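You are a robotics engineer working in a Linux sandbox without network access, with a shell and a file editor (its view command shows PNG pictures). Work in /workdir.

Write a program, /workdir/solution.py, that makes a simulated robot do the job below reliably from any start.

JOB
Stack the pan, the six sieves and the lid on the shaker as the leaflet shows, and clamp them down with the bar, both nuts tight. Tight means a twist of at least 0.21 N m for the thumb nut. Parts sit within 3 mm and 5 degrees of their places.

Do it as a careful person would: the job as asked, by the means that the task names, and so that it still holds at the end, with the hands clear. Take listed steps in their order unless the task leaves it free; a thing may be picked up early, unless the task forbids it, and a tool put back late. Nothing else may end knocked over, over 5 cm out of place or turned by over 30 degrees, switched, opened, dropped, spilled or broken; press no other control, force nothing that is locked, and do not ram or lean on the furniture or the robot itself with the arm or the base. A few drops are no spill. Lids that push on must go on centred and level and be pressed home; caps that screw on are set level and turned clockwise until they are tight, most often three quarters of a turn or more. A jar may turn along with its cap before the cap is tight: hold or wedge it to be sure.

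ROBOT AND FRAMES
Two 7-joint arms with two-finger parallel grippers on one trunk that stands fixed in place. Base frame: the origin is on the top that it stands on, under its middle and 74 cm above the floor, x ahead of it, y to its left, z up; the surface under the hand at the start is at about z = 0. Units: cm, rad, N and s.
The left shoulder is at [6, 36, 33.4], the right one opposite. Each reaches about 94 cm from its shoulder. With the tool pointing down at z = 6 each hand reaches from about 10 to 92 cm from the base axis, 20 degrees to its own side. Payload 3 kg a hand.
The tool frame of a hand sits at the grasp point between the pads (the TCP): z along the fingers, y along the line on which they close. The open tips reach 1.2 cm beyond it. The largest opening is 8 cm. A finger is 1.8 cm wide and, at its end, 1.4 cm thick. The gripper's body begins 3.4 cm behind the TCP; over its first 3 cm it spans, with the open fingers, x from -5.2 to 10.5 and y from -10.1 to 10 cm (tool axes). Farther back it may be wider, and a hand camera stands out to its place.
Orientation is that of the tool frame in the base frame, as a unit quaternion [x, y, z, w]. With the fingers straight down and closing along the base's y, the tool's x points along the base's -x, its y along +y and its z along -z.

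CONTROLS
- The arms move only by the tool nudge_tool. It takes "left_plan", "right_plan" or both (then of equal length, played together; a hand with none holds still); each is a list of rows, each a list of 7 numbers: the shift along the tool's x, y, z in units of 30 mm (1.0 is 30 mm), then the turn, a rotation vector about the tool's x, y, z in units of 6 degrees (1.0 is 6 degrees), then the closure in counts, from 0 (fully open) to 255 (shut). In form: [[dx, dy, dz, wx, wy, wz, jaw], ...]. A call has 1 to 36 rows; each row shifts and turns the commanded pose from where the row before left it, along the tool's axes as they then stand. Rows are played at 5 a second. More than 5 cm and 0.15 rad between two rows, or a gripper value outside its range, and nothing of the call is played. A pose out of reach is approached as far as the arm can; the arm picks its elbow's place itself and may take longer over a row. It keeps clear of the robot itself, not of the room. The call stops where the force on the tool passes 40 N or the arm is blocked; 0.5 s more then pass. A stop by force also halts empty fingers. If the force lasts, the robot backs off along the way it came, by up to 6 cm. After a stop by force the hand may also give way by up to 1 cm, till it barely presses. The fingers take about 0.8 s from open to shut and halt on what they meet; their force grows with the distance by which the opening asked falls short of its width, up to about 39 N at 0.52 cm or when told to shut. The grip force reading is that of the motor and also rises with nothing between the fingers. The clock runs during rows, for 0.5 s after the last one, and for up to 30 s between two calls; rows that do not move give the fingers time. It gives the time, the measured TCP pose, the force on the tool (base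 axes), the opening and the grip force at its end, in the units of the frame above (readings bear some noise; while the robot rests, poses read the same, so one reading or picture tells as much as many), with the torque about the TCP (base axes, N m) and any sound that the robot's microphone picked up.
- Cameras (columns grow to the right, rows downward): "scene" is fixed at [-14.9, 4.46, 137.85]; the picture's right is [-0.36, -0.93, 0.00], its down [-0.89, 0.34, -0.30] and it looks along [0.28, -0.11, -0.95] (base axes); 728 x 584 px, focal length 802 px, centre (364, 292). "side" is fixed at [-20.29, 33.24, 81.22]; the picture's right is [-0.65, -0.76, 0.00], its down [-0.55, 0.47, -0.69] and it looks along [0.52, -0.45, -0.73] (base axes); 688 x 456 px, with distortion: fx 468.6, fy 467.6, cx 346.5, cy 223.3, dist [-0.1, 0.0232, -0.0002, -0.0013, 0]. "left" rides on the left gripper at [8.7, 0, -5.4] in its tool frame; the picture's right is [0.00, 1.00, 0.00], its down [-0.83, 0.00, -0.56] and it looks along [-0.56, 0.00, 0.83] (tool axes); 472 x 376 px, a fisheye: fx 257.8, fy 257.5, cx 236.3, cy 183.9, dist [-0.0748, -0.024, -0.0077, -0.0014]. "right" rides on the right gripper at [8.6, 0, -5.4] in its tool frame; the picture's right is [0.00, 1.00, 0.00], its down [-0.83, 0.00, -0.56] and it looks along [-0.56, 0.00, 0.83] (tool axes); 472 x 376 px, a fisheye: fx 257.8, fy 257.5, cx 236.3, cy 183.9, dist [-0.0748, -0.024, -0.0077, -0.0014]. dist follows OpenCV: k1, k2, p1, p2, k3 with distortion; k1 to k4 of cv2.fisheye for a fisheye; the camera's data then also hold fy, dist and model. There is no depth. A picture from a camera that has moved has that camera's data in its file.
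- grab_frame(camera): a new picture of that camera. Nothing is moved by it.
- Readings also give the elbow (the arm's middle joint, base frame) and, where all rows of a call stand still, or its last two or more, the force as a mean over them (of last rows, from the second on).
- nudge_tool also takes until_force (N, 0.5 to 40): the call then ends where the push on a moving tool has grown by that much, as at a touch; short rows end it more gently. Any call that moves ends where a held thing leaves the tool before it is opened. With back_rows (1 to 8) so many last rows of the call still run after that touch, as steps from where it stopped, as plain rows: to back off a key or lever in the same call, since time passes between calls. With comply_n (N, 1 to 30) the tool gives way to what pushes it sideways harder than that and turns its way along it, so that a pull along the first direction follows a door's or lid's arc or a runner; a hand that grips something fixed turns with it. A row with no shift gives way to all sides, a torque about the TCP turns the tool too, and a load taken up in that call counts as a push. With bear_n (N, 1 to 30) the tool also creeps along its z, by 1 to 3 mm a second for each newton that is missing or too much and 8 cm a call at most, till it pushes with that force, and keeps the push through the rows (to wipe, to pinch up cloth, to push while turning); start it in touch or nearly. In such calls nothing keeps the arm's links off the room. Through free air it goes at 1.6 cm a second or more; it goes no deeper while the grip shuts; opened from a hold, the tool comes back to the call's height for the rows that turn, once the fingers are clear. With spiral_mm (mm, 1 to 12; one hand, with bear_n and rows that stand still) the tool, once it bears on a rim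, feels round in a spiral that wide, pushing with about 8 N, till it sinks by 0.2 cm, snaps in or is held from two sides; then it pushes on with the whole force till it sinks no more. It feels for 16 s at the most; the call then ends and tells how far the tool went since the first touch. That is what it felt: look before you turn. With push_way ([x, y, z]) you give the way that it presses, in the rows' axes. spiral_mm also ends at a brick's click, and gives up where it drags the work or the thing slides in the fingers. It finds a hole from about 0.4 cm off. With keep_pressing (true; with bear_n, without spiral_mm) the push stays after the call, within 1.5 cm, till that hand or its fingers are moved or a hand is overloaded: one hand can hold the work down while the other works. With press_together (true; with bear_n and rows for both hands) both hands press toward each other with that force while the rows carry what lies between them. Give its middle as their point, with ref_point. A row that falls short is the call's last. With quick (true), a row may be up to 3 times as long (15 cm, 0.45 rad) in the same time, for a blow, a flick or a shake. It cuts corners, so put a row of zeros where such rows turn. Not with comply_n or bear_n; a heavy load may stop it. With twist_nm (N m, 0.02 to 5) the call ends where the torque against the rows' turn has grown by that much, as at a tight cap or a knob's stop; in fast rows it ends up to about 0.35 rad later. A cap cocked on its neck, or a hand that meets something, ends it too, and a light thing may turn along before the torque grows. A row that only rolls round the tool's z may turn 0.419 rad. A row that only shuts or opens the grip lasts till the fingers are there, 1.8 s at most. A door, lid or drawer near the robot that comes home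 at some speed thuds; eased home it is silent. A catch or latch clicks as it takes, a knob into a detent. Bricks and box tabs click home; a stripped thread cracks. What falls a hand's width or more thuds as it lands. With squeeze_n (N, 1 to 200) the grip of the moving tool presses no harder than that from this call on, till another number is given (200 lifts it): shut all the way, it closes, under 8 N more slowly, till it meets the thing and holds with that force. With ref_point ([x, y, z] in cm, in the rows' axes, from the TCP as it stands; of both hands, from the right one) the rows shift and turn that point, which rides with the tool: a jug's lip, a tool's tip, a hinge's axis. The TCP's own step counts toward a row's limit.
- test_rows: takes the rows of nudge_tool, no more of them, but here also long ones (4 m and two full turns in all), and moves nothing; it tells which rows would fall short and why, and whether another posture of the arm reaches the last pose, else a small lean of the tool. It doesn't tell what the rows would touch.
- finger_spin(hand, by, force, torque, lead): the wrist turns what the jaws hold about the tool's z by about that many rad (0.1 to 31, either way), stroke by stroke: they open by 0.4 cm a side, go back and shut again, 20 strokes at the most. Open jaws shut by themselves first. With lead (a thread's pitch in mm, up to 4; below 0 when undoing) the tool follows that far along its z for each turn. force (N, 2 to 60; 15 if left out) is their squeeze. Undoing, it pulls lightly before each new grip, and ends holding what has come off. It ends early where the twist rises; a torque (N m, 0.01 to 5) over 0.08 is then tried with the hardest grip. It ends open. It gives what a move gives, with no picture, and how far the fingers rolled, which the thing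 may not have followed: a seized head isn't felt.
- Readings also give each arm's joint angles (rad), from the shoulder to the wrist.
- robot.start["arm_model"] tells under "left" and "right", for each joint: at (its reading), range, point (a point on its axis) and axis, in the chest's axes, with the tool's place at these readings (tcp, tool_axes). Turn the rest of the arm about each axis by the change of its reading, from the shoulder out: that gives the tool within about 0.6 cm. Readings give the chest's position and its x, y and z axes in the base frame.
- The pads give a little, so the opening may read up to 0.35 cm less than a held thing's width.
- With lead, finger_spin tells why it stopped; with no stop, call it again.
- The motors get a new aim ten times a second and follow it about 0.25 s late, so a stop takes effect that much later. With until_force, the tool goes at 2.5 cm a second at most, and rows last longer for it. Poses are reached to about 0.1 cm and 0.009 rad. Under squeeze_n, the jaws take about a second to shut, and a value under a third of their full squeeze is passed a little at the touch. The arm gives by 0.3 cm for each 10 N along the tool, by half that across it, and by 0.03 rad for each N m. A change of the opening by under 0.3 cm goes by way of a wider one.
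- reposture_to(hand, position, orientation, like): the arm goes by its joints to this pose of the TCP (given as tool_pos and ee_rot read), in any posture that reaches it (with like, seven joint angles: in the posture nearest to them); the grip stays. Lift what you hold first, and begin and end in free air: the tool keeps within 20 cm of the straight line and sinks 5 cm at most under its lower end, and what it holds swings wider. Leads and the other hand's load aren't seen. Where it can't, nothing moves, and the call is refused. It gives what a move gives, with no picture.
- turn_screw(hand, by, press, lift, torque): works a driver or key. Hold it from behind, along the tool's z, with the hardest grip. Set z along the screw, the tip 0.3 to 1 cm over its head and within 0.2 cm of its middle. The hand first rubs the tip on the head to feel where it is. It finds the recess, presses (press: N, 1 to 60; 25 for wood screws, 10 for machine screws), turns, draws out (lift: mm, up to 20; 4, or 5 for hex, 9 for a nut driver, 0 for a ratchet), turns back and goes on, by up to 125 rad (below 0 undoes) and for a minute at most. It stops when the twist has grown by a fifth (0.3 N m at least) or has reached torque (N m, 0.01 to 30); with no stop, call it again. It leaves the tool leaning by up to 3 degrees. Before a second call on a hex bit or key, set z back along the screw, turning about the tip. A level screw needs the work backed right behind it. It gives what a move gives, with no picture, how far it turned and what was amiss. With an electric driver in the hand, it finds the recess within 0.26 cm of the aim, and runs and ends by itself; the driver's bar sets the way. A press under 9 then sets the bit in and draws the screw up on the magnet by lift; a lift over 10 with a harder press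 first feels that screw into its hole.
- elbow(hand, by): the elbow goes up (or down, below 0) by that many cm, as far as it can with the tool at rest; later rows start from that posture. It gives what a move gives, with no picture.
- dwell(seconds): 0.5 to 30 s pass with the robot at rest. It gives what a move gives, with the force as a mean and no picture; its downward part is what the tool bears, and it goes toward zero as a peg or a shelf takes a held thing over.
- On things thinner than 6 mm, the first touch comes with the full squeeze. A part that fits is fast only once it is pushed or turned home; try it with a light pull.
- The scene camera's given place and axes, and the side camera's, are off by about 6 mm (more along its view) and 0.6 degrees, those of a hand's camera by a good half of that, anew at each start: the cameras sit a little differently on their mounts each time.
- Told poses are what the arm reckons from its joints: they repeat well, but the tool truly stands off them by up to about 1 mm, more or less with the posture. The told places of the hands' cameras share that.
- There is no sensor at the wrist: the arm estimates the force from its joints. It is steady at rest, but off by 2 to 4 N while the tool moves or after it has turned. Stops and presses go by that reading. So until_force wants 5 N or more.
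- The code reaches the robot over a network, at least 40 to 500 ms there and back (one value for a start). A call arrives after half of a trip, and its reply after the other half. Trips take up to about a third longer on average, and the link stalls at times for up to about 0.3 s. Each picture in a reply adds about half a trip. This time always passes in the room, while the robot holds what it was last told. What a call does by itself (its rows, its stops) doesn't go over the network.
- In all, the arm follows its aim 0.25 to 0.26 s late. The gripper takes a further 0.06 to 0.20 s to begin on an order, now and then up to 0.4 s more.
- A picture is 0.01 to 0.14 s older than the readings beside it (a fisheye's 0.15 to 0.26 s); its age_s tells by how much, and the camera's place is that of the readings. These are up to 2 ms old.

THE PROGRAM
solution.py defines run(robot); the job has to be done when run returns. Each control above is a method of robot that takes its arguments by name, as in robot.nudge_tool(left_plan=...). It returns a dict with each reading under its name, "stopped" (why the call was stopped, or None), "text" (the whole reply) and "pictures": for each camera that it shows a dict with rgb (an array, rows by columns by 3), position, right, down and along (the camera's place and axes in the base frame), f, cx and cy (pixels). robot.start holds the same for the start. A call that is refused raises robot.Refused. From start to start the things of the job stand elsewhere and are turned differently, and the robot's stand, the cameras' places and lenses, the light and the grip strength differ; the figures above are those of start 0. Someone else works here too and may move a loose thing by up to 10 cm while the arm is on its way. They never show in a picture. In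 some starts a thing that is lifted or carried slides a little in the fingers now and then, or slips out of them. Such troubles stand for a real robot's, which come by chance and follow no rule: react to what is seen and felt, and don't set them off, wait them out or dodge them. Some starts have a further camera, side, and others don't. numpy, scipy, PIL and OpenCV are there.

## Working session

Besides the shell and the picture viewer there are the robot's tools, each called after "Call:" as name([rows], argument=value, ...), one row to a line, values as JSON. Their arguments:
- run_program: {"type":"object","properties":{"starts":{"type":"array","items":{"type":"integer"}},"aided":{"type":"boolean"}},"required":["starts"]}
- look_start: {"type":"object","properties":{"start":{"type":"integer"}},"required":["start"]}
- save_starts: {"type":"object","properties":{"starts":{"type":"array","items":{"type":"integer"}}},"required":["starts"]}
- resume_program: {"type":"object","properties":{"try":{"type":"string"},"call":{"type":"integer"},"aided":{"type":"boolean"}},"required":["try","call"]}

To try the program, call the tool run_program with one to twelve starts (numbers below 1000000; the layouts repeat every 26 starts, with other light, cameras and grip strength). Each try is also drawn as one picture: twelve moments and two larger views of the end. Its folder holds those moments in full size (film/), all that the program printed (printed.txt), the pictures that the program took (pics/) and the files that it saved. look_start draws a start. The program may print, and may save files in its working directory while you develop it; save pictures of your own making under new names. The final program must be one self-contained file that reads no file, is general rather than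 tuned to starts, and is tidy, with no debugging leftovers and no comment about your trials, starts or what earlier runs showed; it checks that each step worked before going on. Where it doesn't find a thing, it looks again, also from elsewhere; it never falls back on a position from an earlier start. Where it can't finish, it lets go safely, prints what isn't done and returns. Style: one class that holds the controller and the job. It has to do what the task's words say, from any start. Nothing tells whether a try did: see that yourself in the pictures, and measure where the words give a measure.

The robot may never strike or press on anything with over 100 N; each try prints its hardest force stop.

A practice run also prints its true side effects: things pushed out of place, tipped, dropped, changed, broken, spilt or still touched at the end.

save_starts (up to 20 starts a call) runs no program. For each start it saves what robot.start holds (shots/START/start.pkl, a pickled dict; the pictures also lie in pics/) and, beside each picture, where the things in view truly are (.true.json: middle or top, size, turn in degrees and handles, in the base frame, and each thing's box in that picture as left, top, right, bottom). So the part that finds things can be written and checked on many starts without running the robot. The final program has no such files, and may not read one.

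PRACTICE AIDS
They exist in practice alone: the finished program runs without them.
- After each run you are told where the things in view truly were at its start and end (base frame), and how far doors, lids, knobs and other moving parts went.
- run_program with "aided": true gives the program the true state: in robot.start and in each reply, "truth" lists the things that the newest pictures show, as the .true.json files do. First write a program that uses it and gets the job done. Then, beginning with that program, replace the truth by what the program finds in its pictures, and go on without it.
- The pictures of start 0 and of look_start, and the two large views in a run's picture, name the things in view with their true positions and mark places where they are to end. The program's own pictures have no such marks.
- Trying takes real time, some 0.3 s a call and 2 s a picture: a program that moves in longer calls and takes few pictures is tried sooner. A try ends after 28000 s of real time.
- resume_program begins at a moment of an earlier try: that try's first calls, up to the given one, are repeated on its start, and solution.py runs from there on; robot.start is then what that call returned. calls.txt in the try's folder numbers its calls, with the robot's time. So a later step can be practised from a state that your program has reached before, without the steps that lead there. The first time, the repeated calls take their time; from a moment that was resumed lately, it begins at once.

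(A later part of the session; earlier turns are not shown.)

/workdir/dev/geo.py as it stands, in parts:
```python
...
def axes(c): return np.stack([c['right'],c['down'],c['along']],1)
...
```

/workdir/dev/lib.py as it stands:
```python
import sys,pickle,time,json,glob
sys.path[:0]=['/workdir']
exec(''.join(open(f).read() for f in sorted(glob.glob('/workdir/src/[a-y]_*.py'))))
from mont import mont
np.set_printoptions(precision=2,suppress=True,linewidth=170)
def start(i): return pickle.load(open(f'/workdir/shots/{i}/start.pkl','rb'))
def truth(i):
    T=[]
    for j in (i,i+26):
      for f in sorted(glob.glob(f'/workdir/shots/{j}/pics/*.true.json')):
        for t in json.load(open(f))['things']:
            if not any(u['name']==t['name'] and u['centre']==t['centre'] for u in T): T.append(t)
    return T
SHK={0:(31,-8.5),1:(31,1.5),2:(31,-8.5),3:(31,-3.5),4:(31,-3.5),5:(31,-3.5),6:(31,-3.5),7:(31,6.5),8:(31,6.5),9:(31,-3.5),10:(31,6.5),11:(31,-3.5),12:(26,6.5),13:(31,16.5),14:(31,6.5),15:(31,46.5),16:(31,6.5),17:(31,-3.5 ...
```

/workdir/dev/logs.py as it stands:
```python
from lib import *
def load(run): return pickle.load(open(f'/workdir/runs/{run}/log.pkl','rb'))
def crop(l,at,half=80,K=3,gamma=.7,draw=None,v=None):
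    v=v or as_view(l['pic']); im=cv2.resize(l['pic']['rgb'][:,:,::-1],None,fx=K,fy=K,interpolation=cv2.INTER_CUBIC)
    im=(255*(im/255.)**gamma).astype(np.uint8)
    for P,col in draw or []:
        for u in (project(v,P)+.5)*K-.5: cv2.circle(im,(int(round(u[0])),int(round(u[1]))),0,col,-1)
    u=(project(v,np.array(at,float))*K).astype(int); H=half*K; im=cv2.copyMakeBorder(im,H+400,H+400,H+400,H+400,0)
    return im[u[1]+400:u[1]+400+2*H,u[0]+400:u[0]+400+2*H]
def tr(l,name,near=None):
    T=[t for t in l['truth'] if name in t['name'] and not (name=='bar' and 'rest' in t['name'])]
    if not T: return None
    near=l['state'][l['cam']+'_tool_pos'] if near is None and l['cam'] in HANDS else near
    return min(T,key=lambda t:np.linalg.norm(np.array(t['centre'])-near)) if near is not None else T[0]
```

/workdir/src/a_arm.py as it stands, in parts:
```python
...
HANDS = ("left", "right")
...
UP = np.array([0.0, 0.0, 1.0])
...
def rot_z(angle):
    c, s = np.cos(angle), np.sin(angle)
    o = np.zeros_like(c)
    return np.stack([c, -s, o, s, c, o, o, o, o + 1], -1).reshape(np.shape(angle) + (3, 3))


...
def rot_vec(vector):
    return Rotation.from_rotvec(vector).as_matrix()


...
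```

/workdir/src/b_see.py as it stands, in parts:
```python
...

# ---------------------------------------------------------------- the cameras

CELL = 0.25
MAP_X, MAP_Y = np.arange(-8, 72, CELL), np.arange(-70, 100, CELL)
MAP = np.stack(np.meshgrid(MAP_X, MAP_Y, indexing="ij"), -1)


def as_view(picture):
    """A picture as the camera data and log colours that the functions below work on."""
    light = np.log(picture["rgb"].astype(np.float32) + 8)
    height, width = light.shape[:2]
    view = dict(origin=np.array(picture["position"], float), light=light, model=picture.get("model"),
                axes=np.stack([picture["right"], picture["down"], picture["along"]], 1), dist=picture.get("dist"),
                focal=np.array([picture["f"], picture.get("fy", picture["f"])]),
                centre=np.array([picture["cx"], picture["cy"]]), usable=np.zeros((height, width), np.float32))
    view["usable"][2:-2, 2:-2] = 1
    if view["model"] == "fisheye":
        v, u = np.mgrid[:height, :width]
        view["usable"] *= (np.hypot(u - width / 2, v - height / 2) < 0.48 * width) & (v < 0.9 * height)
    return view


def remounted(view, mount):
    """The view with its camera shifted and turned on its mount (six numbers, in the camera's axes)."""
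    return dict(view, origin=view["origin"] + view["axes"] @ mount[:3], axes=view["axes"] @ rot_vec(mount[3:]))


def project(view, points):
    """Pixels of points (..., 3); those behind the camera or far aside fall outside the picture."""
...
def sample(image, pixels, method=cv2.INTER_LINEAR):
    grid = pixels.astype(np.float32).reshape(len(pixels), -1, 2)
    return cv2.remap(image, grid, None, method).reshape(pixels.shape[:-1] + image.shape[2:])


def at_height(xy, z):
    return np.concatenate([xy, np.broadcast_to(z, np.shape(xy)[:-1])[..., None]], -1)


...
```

View /workdir/v/a.png

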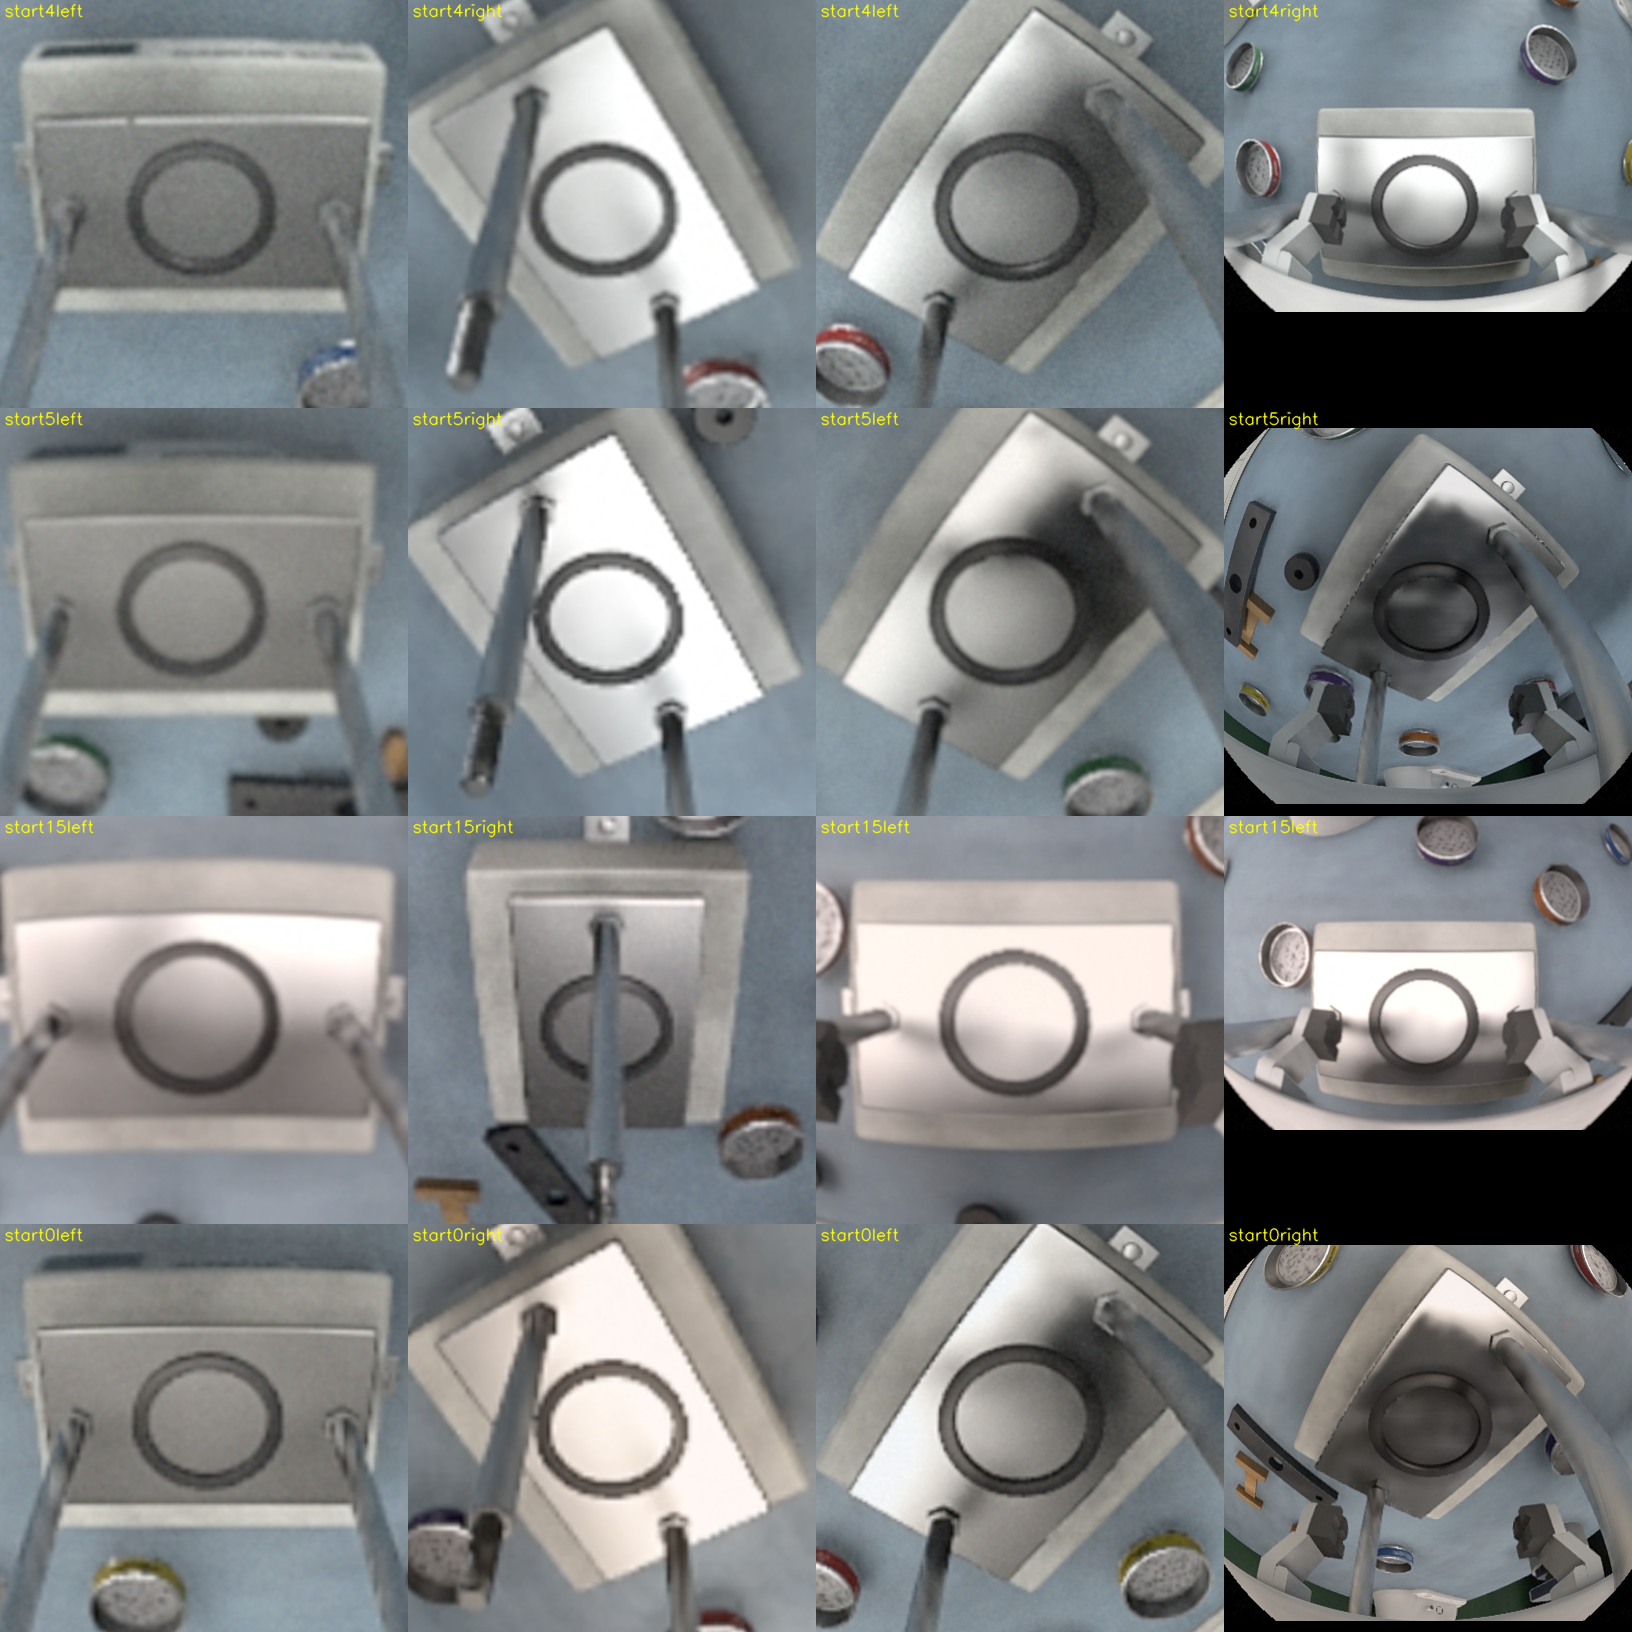

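```bash
cd /workdir; python - <<'E'
s=open('/workdir/src/b_see.py').read()
a=s.index("# ---------------------------------------------------------------- the cameras")
open('/workdir/src/b_things.py','w').write(s[:a].rstrip()+"\n")
open('/workdir/src/c_see.py','w').write("\n\n"+s[a:])
import os; os.remove('/workdir/src/b_see.py')
E
cat > src/d_fit.py <<'E'


# ---------------------------------------------------------------- fitting outlines

# The walls whose edges outline a shape: the radius (below zero for a hollow) or the half sides, the height of the
# edge that shows where the wall faces the camera, of the one that shows where it does not, and a shift along x.
WALLS = {
    "shaker": [(3.45, 5.55, 5.85, 0), (-2.78, 5.55, 5.85, 0), ((4.7, 7.7), 5.5, 5.5, 0), ((7.0, 8.5), None, 4.45, 0)],
    "pan": [(2.95, 2.52, 2.66, 0), (-2.73, 2.52, 2.66, 0), (2.8, 0.05, None, 0), (-2.7, 0.2, None, 0)],
    "sieve": [(2.95, 2.32, 2.46, 0), (-2.73, 2.32, 2.46, 0), (2.85, 0.6, None, 0), (-2.7, 0.6, None, 0)],
    "lid": [(2.95, 0.45, 0.7, 0), (1.5, 0.75, 1.4, 0), (0.9, None, 3.15, 0)],
    "nut": [(1.5, 0.6, 1.78, 0), (-0.45, 1.8, 1.8, 0)],
    "bar": [((7.7, 1.6), 0.0, 1.2, 0), (-1.05, 1.2, 1.2, 0), (-0.55, 1.2, 1.2, 6.2), (-0.55, 1.2, 1.2, -6.2)],
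}


def outline(shape, eye):
    """Points on the edges of a shape that show from the eye, and the edges' directions, in the shape's frame."""
    points, tangents = [], []
    for size, facing, averted, shift in WALLS[shape]:
        if np.ndim(size):
            xs, ys = (np.linspace(0.4 - half, half - 0.4, int(4 * half) + 2) for half in size)
            rows = np.array([(x, s * size[1], 0, s) for s in (1, -1) for x in xs]
                            + [(s * size[0], y, s, 0) for s in (1, -1) for y in ys])
            xy, outward = rows[:, :2], rows[:, 2:]
        else:
            outward = rot_z(np.linspace(0, 2 * np.pi, int(20 * abs(size)), endpoint=False))[:, :2, 0]
            xy, outward = abs(size) * outward + [shift, 0], np.sign(size) * outward
        z = np.where(((eye[:2] - xy) * outward).sum(1) > 0, *np.array([facing, averted], float))
        points.append(np.c_[xy, z][np.isfinite(z)])
        tangents.append(np.cross(at_height(outward, 0.0), UP)[np.isfinite(z)])
    return np.concatenate(points), np.concatenate(tangents)


def edge_normals(view, points, tangents):
    pixels = project(view, points)
    along = project(view, points + 0.01 * tangents) - pixels
    return pixels, along[:, ::-1] * [1, -1] / (np.linalg.norm(along, axis=1, keepdims=True) + 1e-9)


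def edge_strength(view, pixels, normals):
    """How strongly the picture changes across, and not along, an edge with these normals."""
    xx, xy, yy = np.moveaxis(sample(view["edges"], pixels, cv2.INTER_CUBIC), -1, 0)
    across = xx * normals[..., 0] ** 2 + 2 * xy * normals[..., 0] * normals[..., 1] + yy * normals[..., 1] ** 2
    return np.maximum(np.sqrt(abs(across)) - np.sqrt(abs(xx + yy - across)), 0) * (sample(view["usable"], pixels) > 0.99)


def match_edges(view, points, tangents, reach):
    """For each point the nearby pixel where an edge runs its way, that edge's normal and the match's weight."""
    pixels, normals = edge_normals(view, points, tangents)
    steps = np.arange(-reach, reach + 0.01, 0.125)
    strength = edge_strength(view, pixels[:, None] + steps[:, None] * normals[:, None], normals[:, None])
    peaks = (strength[:, 1:-1] > strength[:, :-2]) & (strength[:, 1:-1] >= strength[:, 2:])
    strength = strength[:, 1:-1] * peaks
    best = (strength / (1 + (steps[1:-1] / reach) ** 2)).argmax(1)
    found = strength[np.arange(len(best)), best]
    return pixels + steps[1:-1][best, None] * normals, normals, found ** 2 / (found ** 2 + FAINT ** 2)


def moved(thing, twist):
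    """A thing after a shift and a turn about its place, six numbers in base axes."""
    return dict(thing, at=thing["at"] + twist[:3], axes=rot_vec(twist[3:]) @ thing["axes"])


def seen_outline(view, thing):
    return outline(thing["shape"], (view["origin"] - thing["at"]) @ thing["axes"])


def search_pose(view, thing, twists):
    """The thing moved by the one of the twists (n, 6) that best lays its outline on edges, and how well."""
    points, tangents = (local @ thing["axes"].T for local in seen_outline(view, thing))
    _, normals = edge_normals(view, thing["at"] + points, tangents)
    tried = thing["at"] + twists[:, None, :3] + points @ np.swapaxes(rot_vec(twists[:, 3:]), 1, 2)
    strength = edge_strength(view, project(view, tried), normals)
    score = (strength / (strength + FAINT)).mean(1)
    return moved(thing, twists[score.argmax()]), score.max()


def twist_grid(freedoms, *ranges):
    """Twists that step through the freedoms (rows of six), each over its range: a reach and a step."""
    steps = [np.arange(-round(reach / step), round(reach / step) + 1) * step for reach, step in ranges]
    return np.stack(np.meshgrid(*steps), -1).reshape(-1, len(ranges)) @ freedoms


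def fit_pose(views, thing, freedoms, reaches=(2.5, 1.5, 1.5)):
    """Moves a thing till its outline lies on the edges; each freedom is a twist as large as the doubt about it.

    Returns the thing and the share of its outline that found an edge.
    """
    amounts = np.zeros(len(freedoms))
    for reach in reaches:
        now, matches = moved(thing, amounts @ freedoms), []
        for view in views:
            points, tangents = seen_outline(view, now)
            matches.append((view, points, *match_edges(view, now["at"] + points @ now["axes"].T, tangents @ now["axes"].T, reach)))

        def misses(amounts):
            there = moved(thing, amounts @ freedoms)
            return np.concatenate([((project(view, there["at"] + points @ there["axes"].T) - pixels) * normals).sum(1)
                                   for view, points, pixels, normals, _ in matches])

        weights = np.concatenate([match[-1] for match in matches])
        amounts = solve(misses, amounts, weights)
    return moved(thing, amounts @ freedoms), float((weights / (1 + (misses(amounts) / 0.8) ** 4)).mean())


def solve(misses, amounts, weights):
    """Robust least squares of misses in pixels, with amounts that are expected within about one of zero."""
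    for _ in range(6):
        miss = misses(amounts)
        slopes = np.stack([(misses(amounts + step) - miss) / 1e-3 for step in 1e-3 * np.eye(len(amounts))], 1)
        weighted = slopes.T * weights / (1 + (miss / 0.6) ** 2)
        amounts = amounts - np.linalg.solve(weighted @ slopes + np.eye(len(amounts)), weighted @ miss + amounts)
    return amounts


def as_shaker(place):
    return dict(shape="shaker", at=np.r_[place[:2], 0.0], axes=rot_z(place[2]))


def calibrate(views, place):
    """From the hands' views of the empty shaker: its place (x, y, yaw) and how each camera sits on its mount."""
    doubts = np.r_[1.0, 1.0, 0.1, np.tile(MOUNT_DOUBT, 2)]
    flat = np.eye(6)[[0, 1, 5]]

    def unpack(amounts):
        values = amounts * doubts
        return place + values[:3], dict(zip(HANDS, values[3:].reshape(2, 6)))

    seen = []
    for hand, view in views:
        rough, _ = search_pose(view, as_shaker(place), twist_grid(flat[:2], (1.5, 0.1), (1.5, 0.1)))
        seen.append(fit_pose([view], rough, np.diag([0.3, 0.3, 0.3, 0.01, 0.01, 0.02]))[0])
    amounts = np.zeros(len(doubts))
    for reach in (1.5, 2.0, 1.5):
        matches = []
        for (hand, view), shaker in zip(views, seen):
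            view_then = remounted(view, unpack(amounts)[1][hand])
            points, tangents = seen_outline(view_then, shaker)
            matches.append((points, *match_edges(view_then, shaker["at"] + points @ shaker["axes"].T, tangents @ shaker["axes"].T, reach)))

        def misses(amounts):
            where, mounts = unpack(amounts)
            shaker = as_shaker(where)
            return np.concatenate([
                ((project(remounted(view, mounts[hand]), shaker["at"] + points @ shaker["axes"].T) - pixels) * normals).sum(1)
                for (hand, view), (points, pixels, normals, _) in zip(views, matches)])

        weights = np.concatenate([match[-1] for match in matches])
        amounts = solve(misses, amounts, weights)
        seen = [as_shaker(unpack(amounts)[0])] * len(views)
    return (*unpack(amounts), float((weights / (1 + (misses(amounts) / 0.8) ** 4)).mean()))
E
python - <<'E'
s=open('/workdir/src/c_see.py').read()
s=s.replace('''    view["usable"][2:-2, 2:-2] = 1
''','''    red, green, blue = np.moveaxis(light, 2, 0)
    plain = cv2.GaussianBlur(np.dstack([light.mean(2), 1.5 * (blue - red), 1.5 * (green - (red + blue) / 2)]), (0, 0), 0.6)
    du, dv = np.gradient(plain, axis=1), np.gradient(plain, axis=0)
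    view["edges"] = np.dstack([(du * du).sum(2), (du * dv).sum(2), (dv * dv).sum(2)])
    view["usable"][2:-2, 2:-2] = 1
''')
s=s.replace("CELL = 0.25\n","CELL = 0.25\nFAINT = 0.04\nMOUNT_DOUBT = np.array([0.25, 0.25, 0.35, 0.006, 0.006, 0.006])\n")
open('/workdir/src/c_see.py','w').write(s)
E
cat > dev/x2.py <<'E'
from logs import *
np.set_printoptions(precision=3)
for run in ('013_start4','018_start5','018_start15','018_start0','018_start22'):
    L=[l for l in load(run) if l['tag'].startswith('calib')]
    c=np.r_[SHK[int(run.split('start')[1])],0.]
    V=[(l['cam'],as_view(l['pic'])) for l in L]
    t=time.time(); p,m,q=calibrate(V,c+[.3,-.3,0]); print(run,len(V),p-c,m['left'],m['right'],round(q,2),round(time.time()-t,1))
    for h,v in V:
        f,q=fit_pose([remounted(v,m[h])],as_shaker(p),np.eye(6)[:2]); print('   ',h[0],(f['at'][:2]-c[:2]).round(2),round(q,2),end='')
    print()
E
cd dev; python x2.py
```

```text
013_start4 16 [-0.046  0.035 -0.001] [ 0.264 -0.16  -0.332  0.    -0.    -0.   ] [ 0.185 -0.314 -0.184 -0.005  0.007 -0.005] 0.54 1.4
    l [-0.15  0.05] 0.59    l [-0.08  0.11] 0.65    l [-0.11  0.04] 0.59    l [-0.04  0.08] 0.58    l [-0.1   0.08] 0.62    l [-0.07  0.04] 0.46    l [-0.02  0.04] 0.57    l [-0.01  0.05] 0.44    r [-0.15  0.03] 0.63    r [-0.04  0.03] 0.67    r [-0.1   0.02] 0.59    r [-0.11  0.  ] 0.71    r [ 0.   -0.01] 0.63    r [-0.06 -0.01] 0.47    r [-0.01  0.01] 0.61    r [-0.    0.05] 0.44
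018_start5 12 [-0.031 -0.001  0.002] [ 0.22  -0.256 -0.292 -0.015  0.012 -0.002] [-0.227 -0.168 -0.347 -0.002  0.008 -0.001] 0.57 0.9
    l [ 0.02 -0.03] 0.73    l [-0.01  0.01] 0.63    l [0.05 0.03] 0.7    l [ 0.13 -0.03] 0.63    l [ 0.01 -0.01] 0.6    l [-0.07 -0.04] 0.41    r [-0.17 -0.01] 0.7    r [-0.08  0.03] 0.71    r [-0.15  0.06] 0.69    r [-0.23 -0.01] 0.73    r [-0.02  0.01] 0.63    r [-0.03 -0.03] 0.48
018_start15 7 [ 0.04  -0.026  0.004] [ 0.117 -0.412  0.126 -0.016  0.007  0.001] [ 0.189 -0.121 -0.519  0.005  0.004 -0.006] 0.62 0.6
    l [-0.03 -0.03] 0.65    l [ 0.05 -0.01] 0.65    l [ 0.03 -0.04] 0.74    l [ 0.02 -0.02] 0.53    l [ 0.09 -0.04] 0.67    l [ 0.03 -0.01] 0.46    r [ 0.04 -0.02] 0.74
018_start0 12 [-0.042  0.006  0.002] [ 0.005  0.13  -0.082 -0.007 -0.001 -0.002] [-0.106  0.168  0.523  0.003  0.005 -0.003] 0.6 1.1
    l [-0.06  0.05] 0.69    l [-0.08  0.05] 0.72    l [-0.07  0.06] 0.66    l [-0.04  0.03] 0.64    l [-0.04  0.03] 0.54    l [-0.05 -0.01] 0.46    r [0.02 0.03] 0.68    r [ 0.02 -0.05] 0.68    r [-0.07 -0.02] 0.65    r [-0.1  -0.07] 0.68    r [-0.02 -0.02] 0.67    r [-0.05 -0.01] 0.5
018_start22 8 [ 0.074 -0.006 -0.005] [-0.222 -0.185 -0.659 -0.009  0.009 -0.004] [ 0.05   0.195 -0.998 -0.014 -0.004  0.011] 0.63 0.8
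    l [ 0.1  -0.01] 0.69    l [ 0.04 -0.04] 0.71    l [0.13 0.09] 0.67    l [0.15 0.01] 0.61    l [ 0.05 -0.03] 0.5    r [ 0.05 -0.05] 0.71    r [ 0.07 -0.05] 0.69    r [ 0.04 -0.01] 0.7
```

```bash
cd /workdir; cat > dev/x3.py <<'E'
from logs import *
import logs, lib
np.set_printoptions(precision=3)
D0=np.array([3.45,5.55,5.85,2.78,5.55,5.85,4.7,7.7,5.5,5.5,7,8.5,4.45])
names='Ro zof zoa Ri zif zia px py zpf zpa bx by zb'.split()
def walls(d): return [(d[0],d[1],d[2],0),(-d[3],d[4],d[5],0),((d[6],d[7]),d[8],d[9],0),((d[10],d[11]),None,d[12],0)]
def pts(d,eye):
    P=[];T=[]
    for (size,f,a,_),(s0,_,_,_) in zip(walls(d),walls(D0)):
        WALLS['x']=[(s0,1. if f is not None else None,0.,0)]; p,t=outline('x',eye); o=np.cross(UP,t)
        if np.ndim(size): p[:,:2]+=o[:,:2]*(np.array(size)-s0)
        else: p[:,:2]*=size/s0
        p[:,2]=np.where(p[:,2]>.5,f if f is not None else 0,a); P.append(p); T.append(t)
    return np.concatenate(P),np.concatenate(T)
views=[];keys=[]
for run in ('013_start4','018_start5','018_start15','018_start0','018_start22'):
    L=[l for l in load(run) if l['tag'].startswith('calib')]
    c=np.r_[SHK[int(run.split('start')[1])],0.]
    V=[(l['cam'],as_view(l['pic'])) for l in L]; p,m,q=calibrate(V,c)
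    for h,v in V:
        if (run,h) not in keys: keys.append((run,h))
        views.append([v,c,keys.index((run,h)),m[h].copy()])
d=D0.copy(); nk=len(keys); N=13+6*nk+6*len(views); mounts=np.zeros((nk,6))
for v in views: mounts[v[2]]=v[3]
TS=np.array([.05,.05,.05,.002,.002,.002])
for it in range(8):
    H=np.zeros((N,N)); g=np.zeros(N); rs=[]
    for i,(v,c,k,m) in enumerate(views):
        vv=remounted(v,m); eye=vv['origin']-c; P,T=pts(d,eye); px,n,w=match_edges(vv,P+c,T,2. if it<3 else 1.5)
        f=lambda d,m:((project(remounted(v,m),pts(d,eye)[0]+c)-px)*n).sum(1)
        r=f(d,m); Jd=np.stack([(f(d+e,m)-r)/1e-3 for e in 1e-3*np.eye(13)],1); Jm=np.stack([(f(d,m+e)-r)/1e-5 for e in 1e-5*np.eye(6)],1)
        J=np.c_[Jd,Jm]; idx=np.r_[:13,13+6*nk+6*i+np.arange(6)]; w=w/(1+(r/.6)**2)
        H[np.ix_(idx,idx)]+=J.T*w@J; g[idx]+=J.T*w@r; rs.append(np.sqrt((w*r*r).sum()/w.sum()))
        a=13+6*k+np.arange(6); b=idx[13:]; e=(m-mounts[k])/TS**2
        H[a,a]+=TS**-2;H[b,b]+=TS**-2;H[a,b]-=TS**-2;H[b,a]-=TS**-2; g[b]+=e; g[a]-=e
    for k in range(nk): a=13+6*k+np.arange(6); H[a,a]+=MOUNT_DOUBT**-2; g[a]+=mounts[k]/MOUNT_DOUBT**2
    H[np.arange(13),np.arange(13)]+=1
    x=-np.linalg.solve(H,g); d+=x[:13]; mounts+=x[13:13+6*nk].reshape(nk,6)
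    for i,v in enumerate(views): v[3]=v[3]+x[13+6*nk+6*i:][:6]
    print(dict(zip(names,d.round(2).tolist())),np.mean(rs).round(2))
print(np.sqrt(np.diag(np.linalg.inv(H)))[:19]); print(np.c_[mounts]); print(np.array([v[3]-mounts[v[2]] for v in views]).std(0))
E
cd dev; python x3.py
```

```text
{'Ro': 3.44, 'zof': 5.55, 'zoa': 5.87, 'Ri': 2.79, 'zif': 5.49, 'zia': 5.86, 'px': 4.65, 'py': 7.63, 'zpf': 5.45, 'zpa': 5.46, 'bx': 6.96, 'by': 8.47, 'zb': 4.27} 0.54
{'Ro': 3.44, 'zof': 5.55, 'zoa': 5.89, 'Ri': 2.79, 'zif': 5.48, 'zia': 5.88, 'px': 4.6, 'py': 7.6, 'zpf': 5.38, 'zpa': 5.47, 'bx': 6.95, 'by': 8.46, 'zb': 4.17} 0.44
{'Ro': 3.44, 'zof': 5.52, 'zoa': 5.9, 'Ri': 2.79, 'zif': 5.47, 'zia': 5.89, 'px': 4.57, 'py': 7.57, 'zpf': 5.31, 'zpa': 5.49, 'bx': 6.95, 'by': 8.46, 'zb': 4.12} 0.39
{'Ro': 3.44, 'zof': 5.49, 'zoa': 5.91, 'Ri': 2.79, 'zif': 5.48, 'zia': 5.89, 'px': 4.55, 'py': 7.56, 'zpf': 5.25, 'zpa': 5.5, 'bx': 6.95, 'by': 8.46, 'zb': 4.09} 0.35
{'Ro': 3.44, 'zof': 5.47, 'zoa': 5.91, 'Ri': 2.79, 'zif': 5.48, 'zia': 5.89, 'px': 4.54, 'py': 7.55, 'zpf': 5.22, 'zpa': 5.51, 'bx': 6.95, 'by': 8.46, 'zb': 4.08} 0.34
{'Ro': 3.44, 'zof': 5.46, 'zoa': 5.92, 'Ri': 2.79, 'zif': 5.48, 'zia': 5.89, 'px': 4.54, 'py': 7.54, 'zpf': 5.19, 'zpa': 5.52, 'bx': 6.95, 'by': 8.45, 'zb': 4.07} 0.34
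{'Ro': 3.44, 'zof': 5.45, 'zoa': 5.92, 'Ri': 2.79, 'zif': 5.48, 'zia': 5.89, 'px': 4.53, 'py': 7.54, 'zpf': 5.18, 'zpa': 5.52, 'bx': 6.95, 'by': 8.45, 'zb': 4.07} 0.33
{'Ro': 3.44, 'zof': 5.45, 'zoa': 5.92, 'Ri': 2.79, 'zif': 5.48, 'zia': 5.89, 'px': 4.53, 'py': 7.54, 'zpf': 5.18, 'zpa': 5.52, 'bx': 6.95, 'by': 8.45, 'zb': 4.07} 0.33
[0.005 0.043 0.043 0.005 0.043 0.043 0.006 0.009 0.043 0.043 0.009 0.011 0.046 0.039 0.044 0.044 0.002 0.001 0.001]
[[ 0.233 -0.111 -0.172  0.001  0.001 -0.001]
 [ 0.203 -0.201  0.03   0.     0.006 -0.001]
 [ 0.361  0.01   0.055 -0.004  0.008 -0.003]
 [-0.224 -0.078 -0.093  0.003  0.008 -0.001]
 [ 0.299  0.027  0.49  -0.001  0.001  0.004]
 [ 0.228 -0.214  0.05   0.002  0.004 -0.003]
 [ 0.044  0.165  0.233 -0.004 -0.002  0.   ]
 [-0.134  0.128  0.767  0.004  0.005 -0.002]
 [-0.075  0.055 -0.35  -0.     0.004  0.002]
 [-0.135  0.393 -0.329 -0.005  0.002  0.008]]
[0.018 0.025 0.022 0.001 0.001 0.   ]
```

```bash
cd /workdir; ls; ls src dev runs; wc -l src/* dev/*.py
```

```text
dev
mont.py
pics
runs
shots
solution.py
src
start0
truth.py
v
dev:
aid.py
ba.py
cams4.pkl
e.py
e2.py
e3.py
fit.py
geo.py
kin.py
lib.py
logs.py
rig.py
t1.py
t10.py
t2.py
t3.py
t4.py
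t5.py
t6.py
t7.py
t8.py
t9.py
u1.py
u2.py
u3.py
u4.py
u5.py
u6.py
v1.py
v2.py
v3.py
v4.py
w1.py
w2.py
w3.py
w4.py
w5.py
w6.py
x1.py
x2.py
x3.py

runs:
003_start20
004_start20
005_start4
006_start4
008_start4
009_start4
010_start4
011_start4
012_start4
013_start4
014_start4
015_start4
016_start4
017_start4
018_start0
018_start15
018_start22
018_start5

src:
a_arm.py
b_things.py
c_see.py
d_fit.py
m_ctl.py
n_plan.py
p_job.py
  185 src/a_arm.py
   93 src/b_things.py
   87 src/c_see.py
  152 src/d_fit.py
  188 src/m_ctl.py
   75 src/n_plan.py
   52 src/p_job.py
   16 dev/aid.py
   48 dev/ba.py
   75 dev/e.py
   15 dev/e2.py
   23 dev/e3.py
   34 dev/fit.py
   45 dev/geo.py
   48 dev/kin.py
   14 dev/lib.py
   14 dev/logs.py
   30 dev/rig.py
   14 dev/t1.py
   24 dev/t10.py
   11 dev/t2.py
   16 dev/t3.py
   20 dev/t4.py
   32 dev/t5.py
   12 dev/t6.py
   24 dev/t7.py
    6 dev/t8.py
   13 dev/t9.py
    7 dev/u1.py
   18 dev/u2.py
   20 dev/u3.py
   24 dev/u4.py
   23 dev/u5.py
   28 dev/u6.py
    7 dev/v1.py
   10 dev/v2.py
   19 dev/v3.py
    9 dev/v4.py
   15 dev/w1.py
   18 dev/w2.py
   26 dev/w3.py
   25 dev/w4.py
    9 dev/w5.py
   33 dev/w6.py
    9 dev/x1.py
   10 dev/x2.py
   41 dev/x3.py
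 1717 total
```

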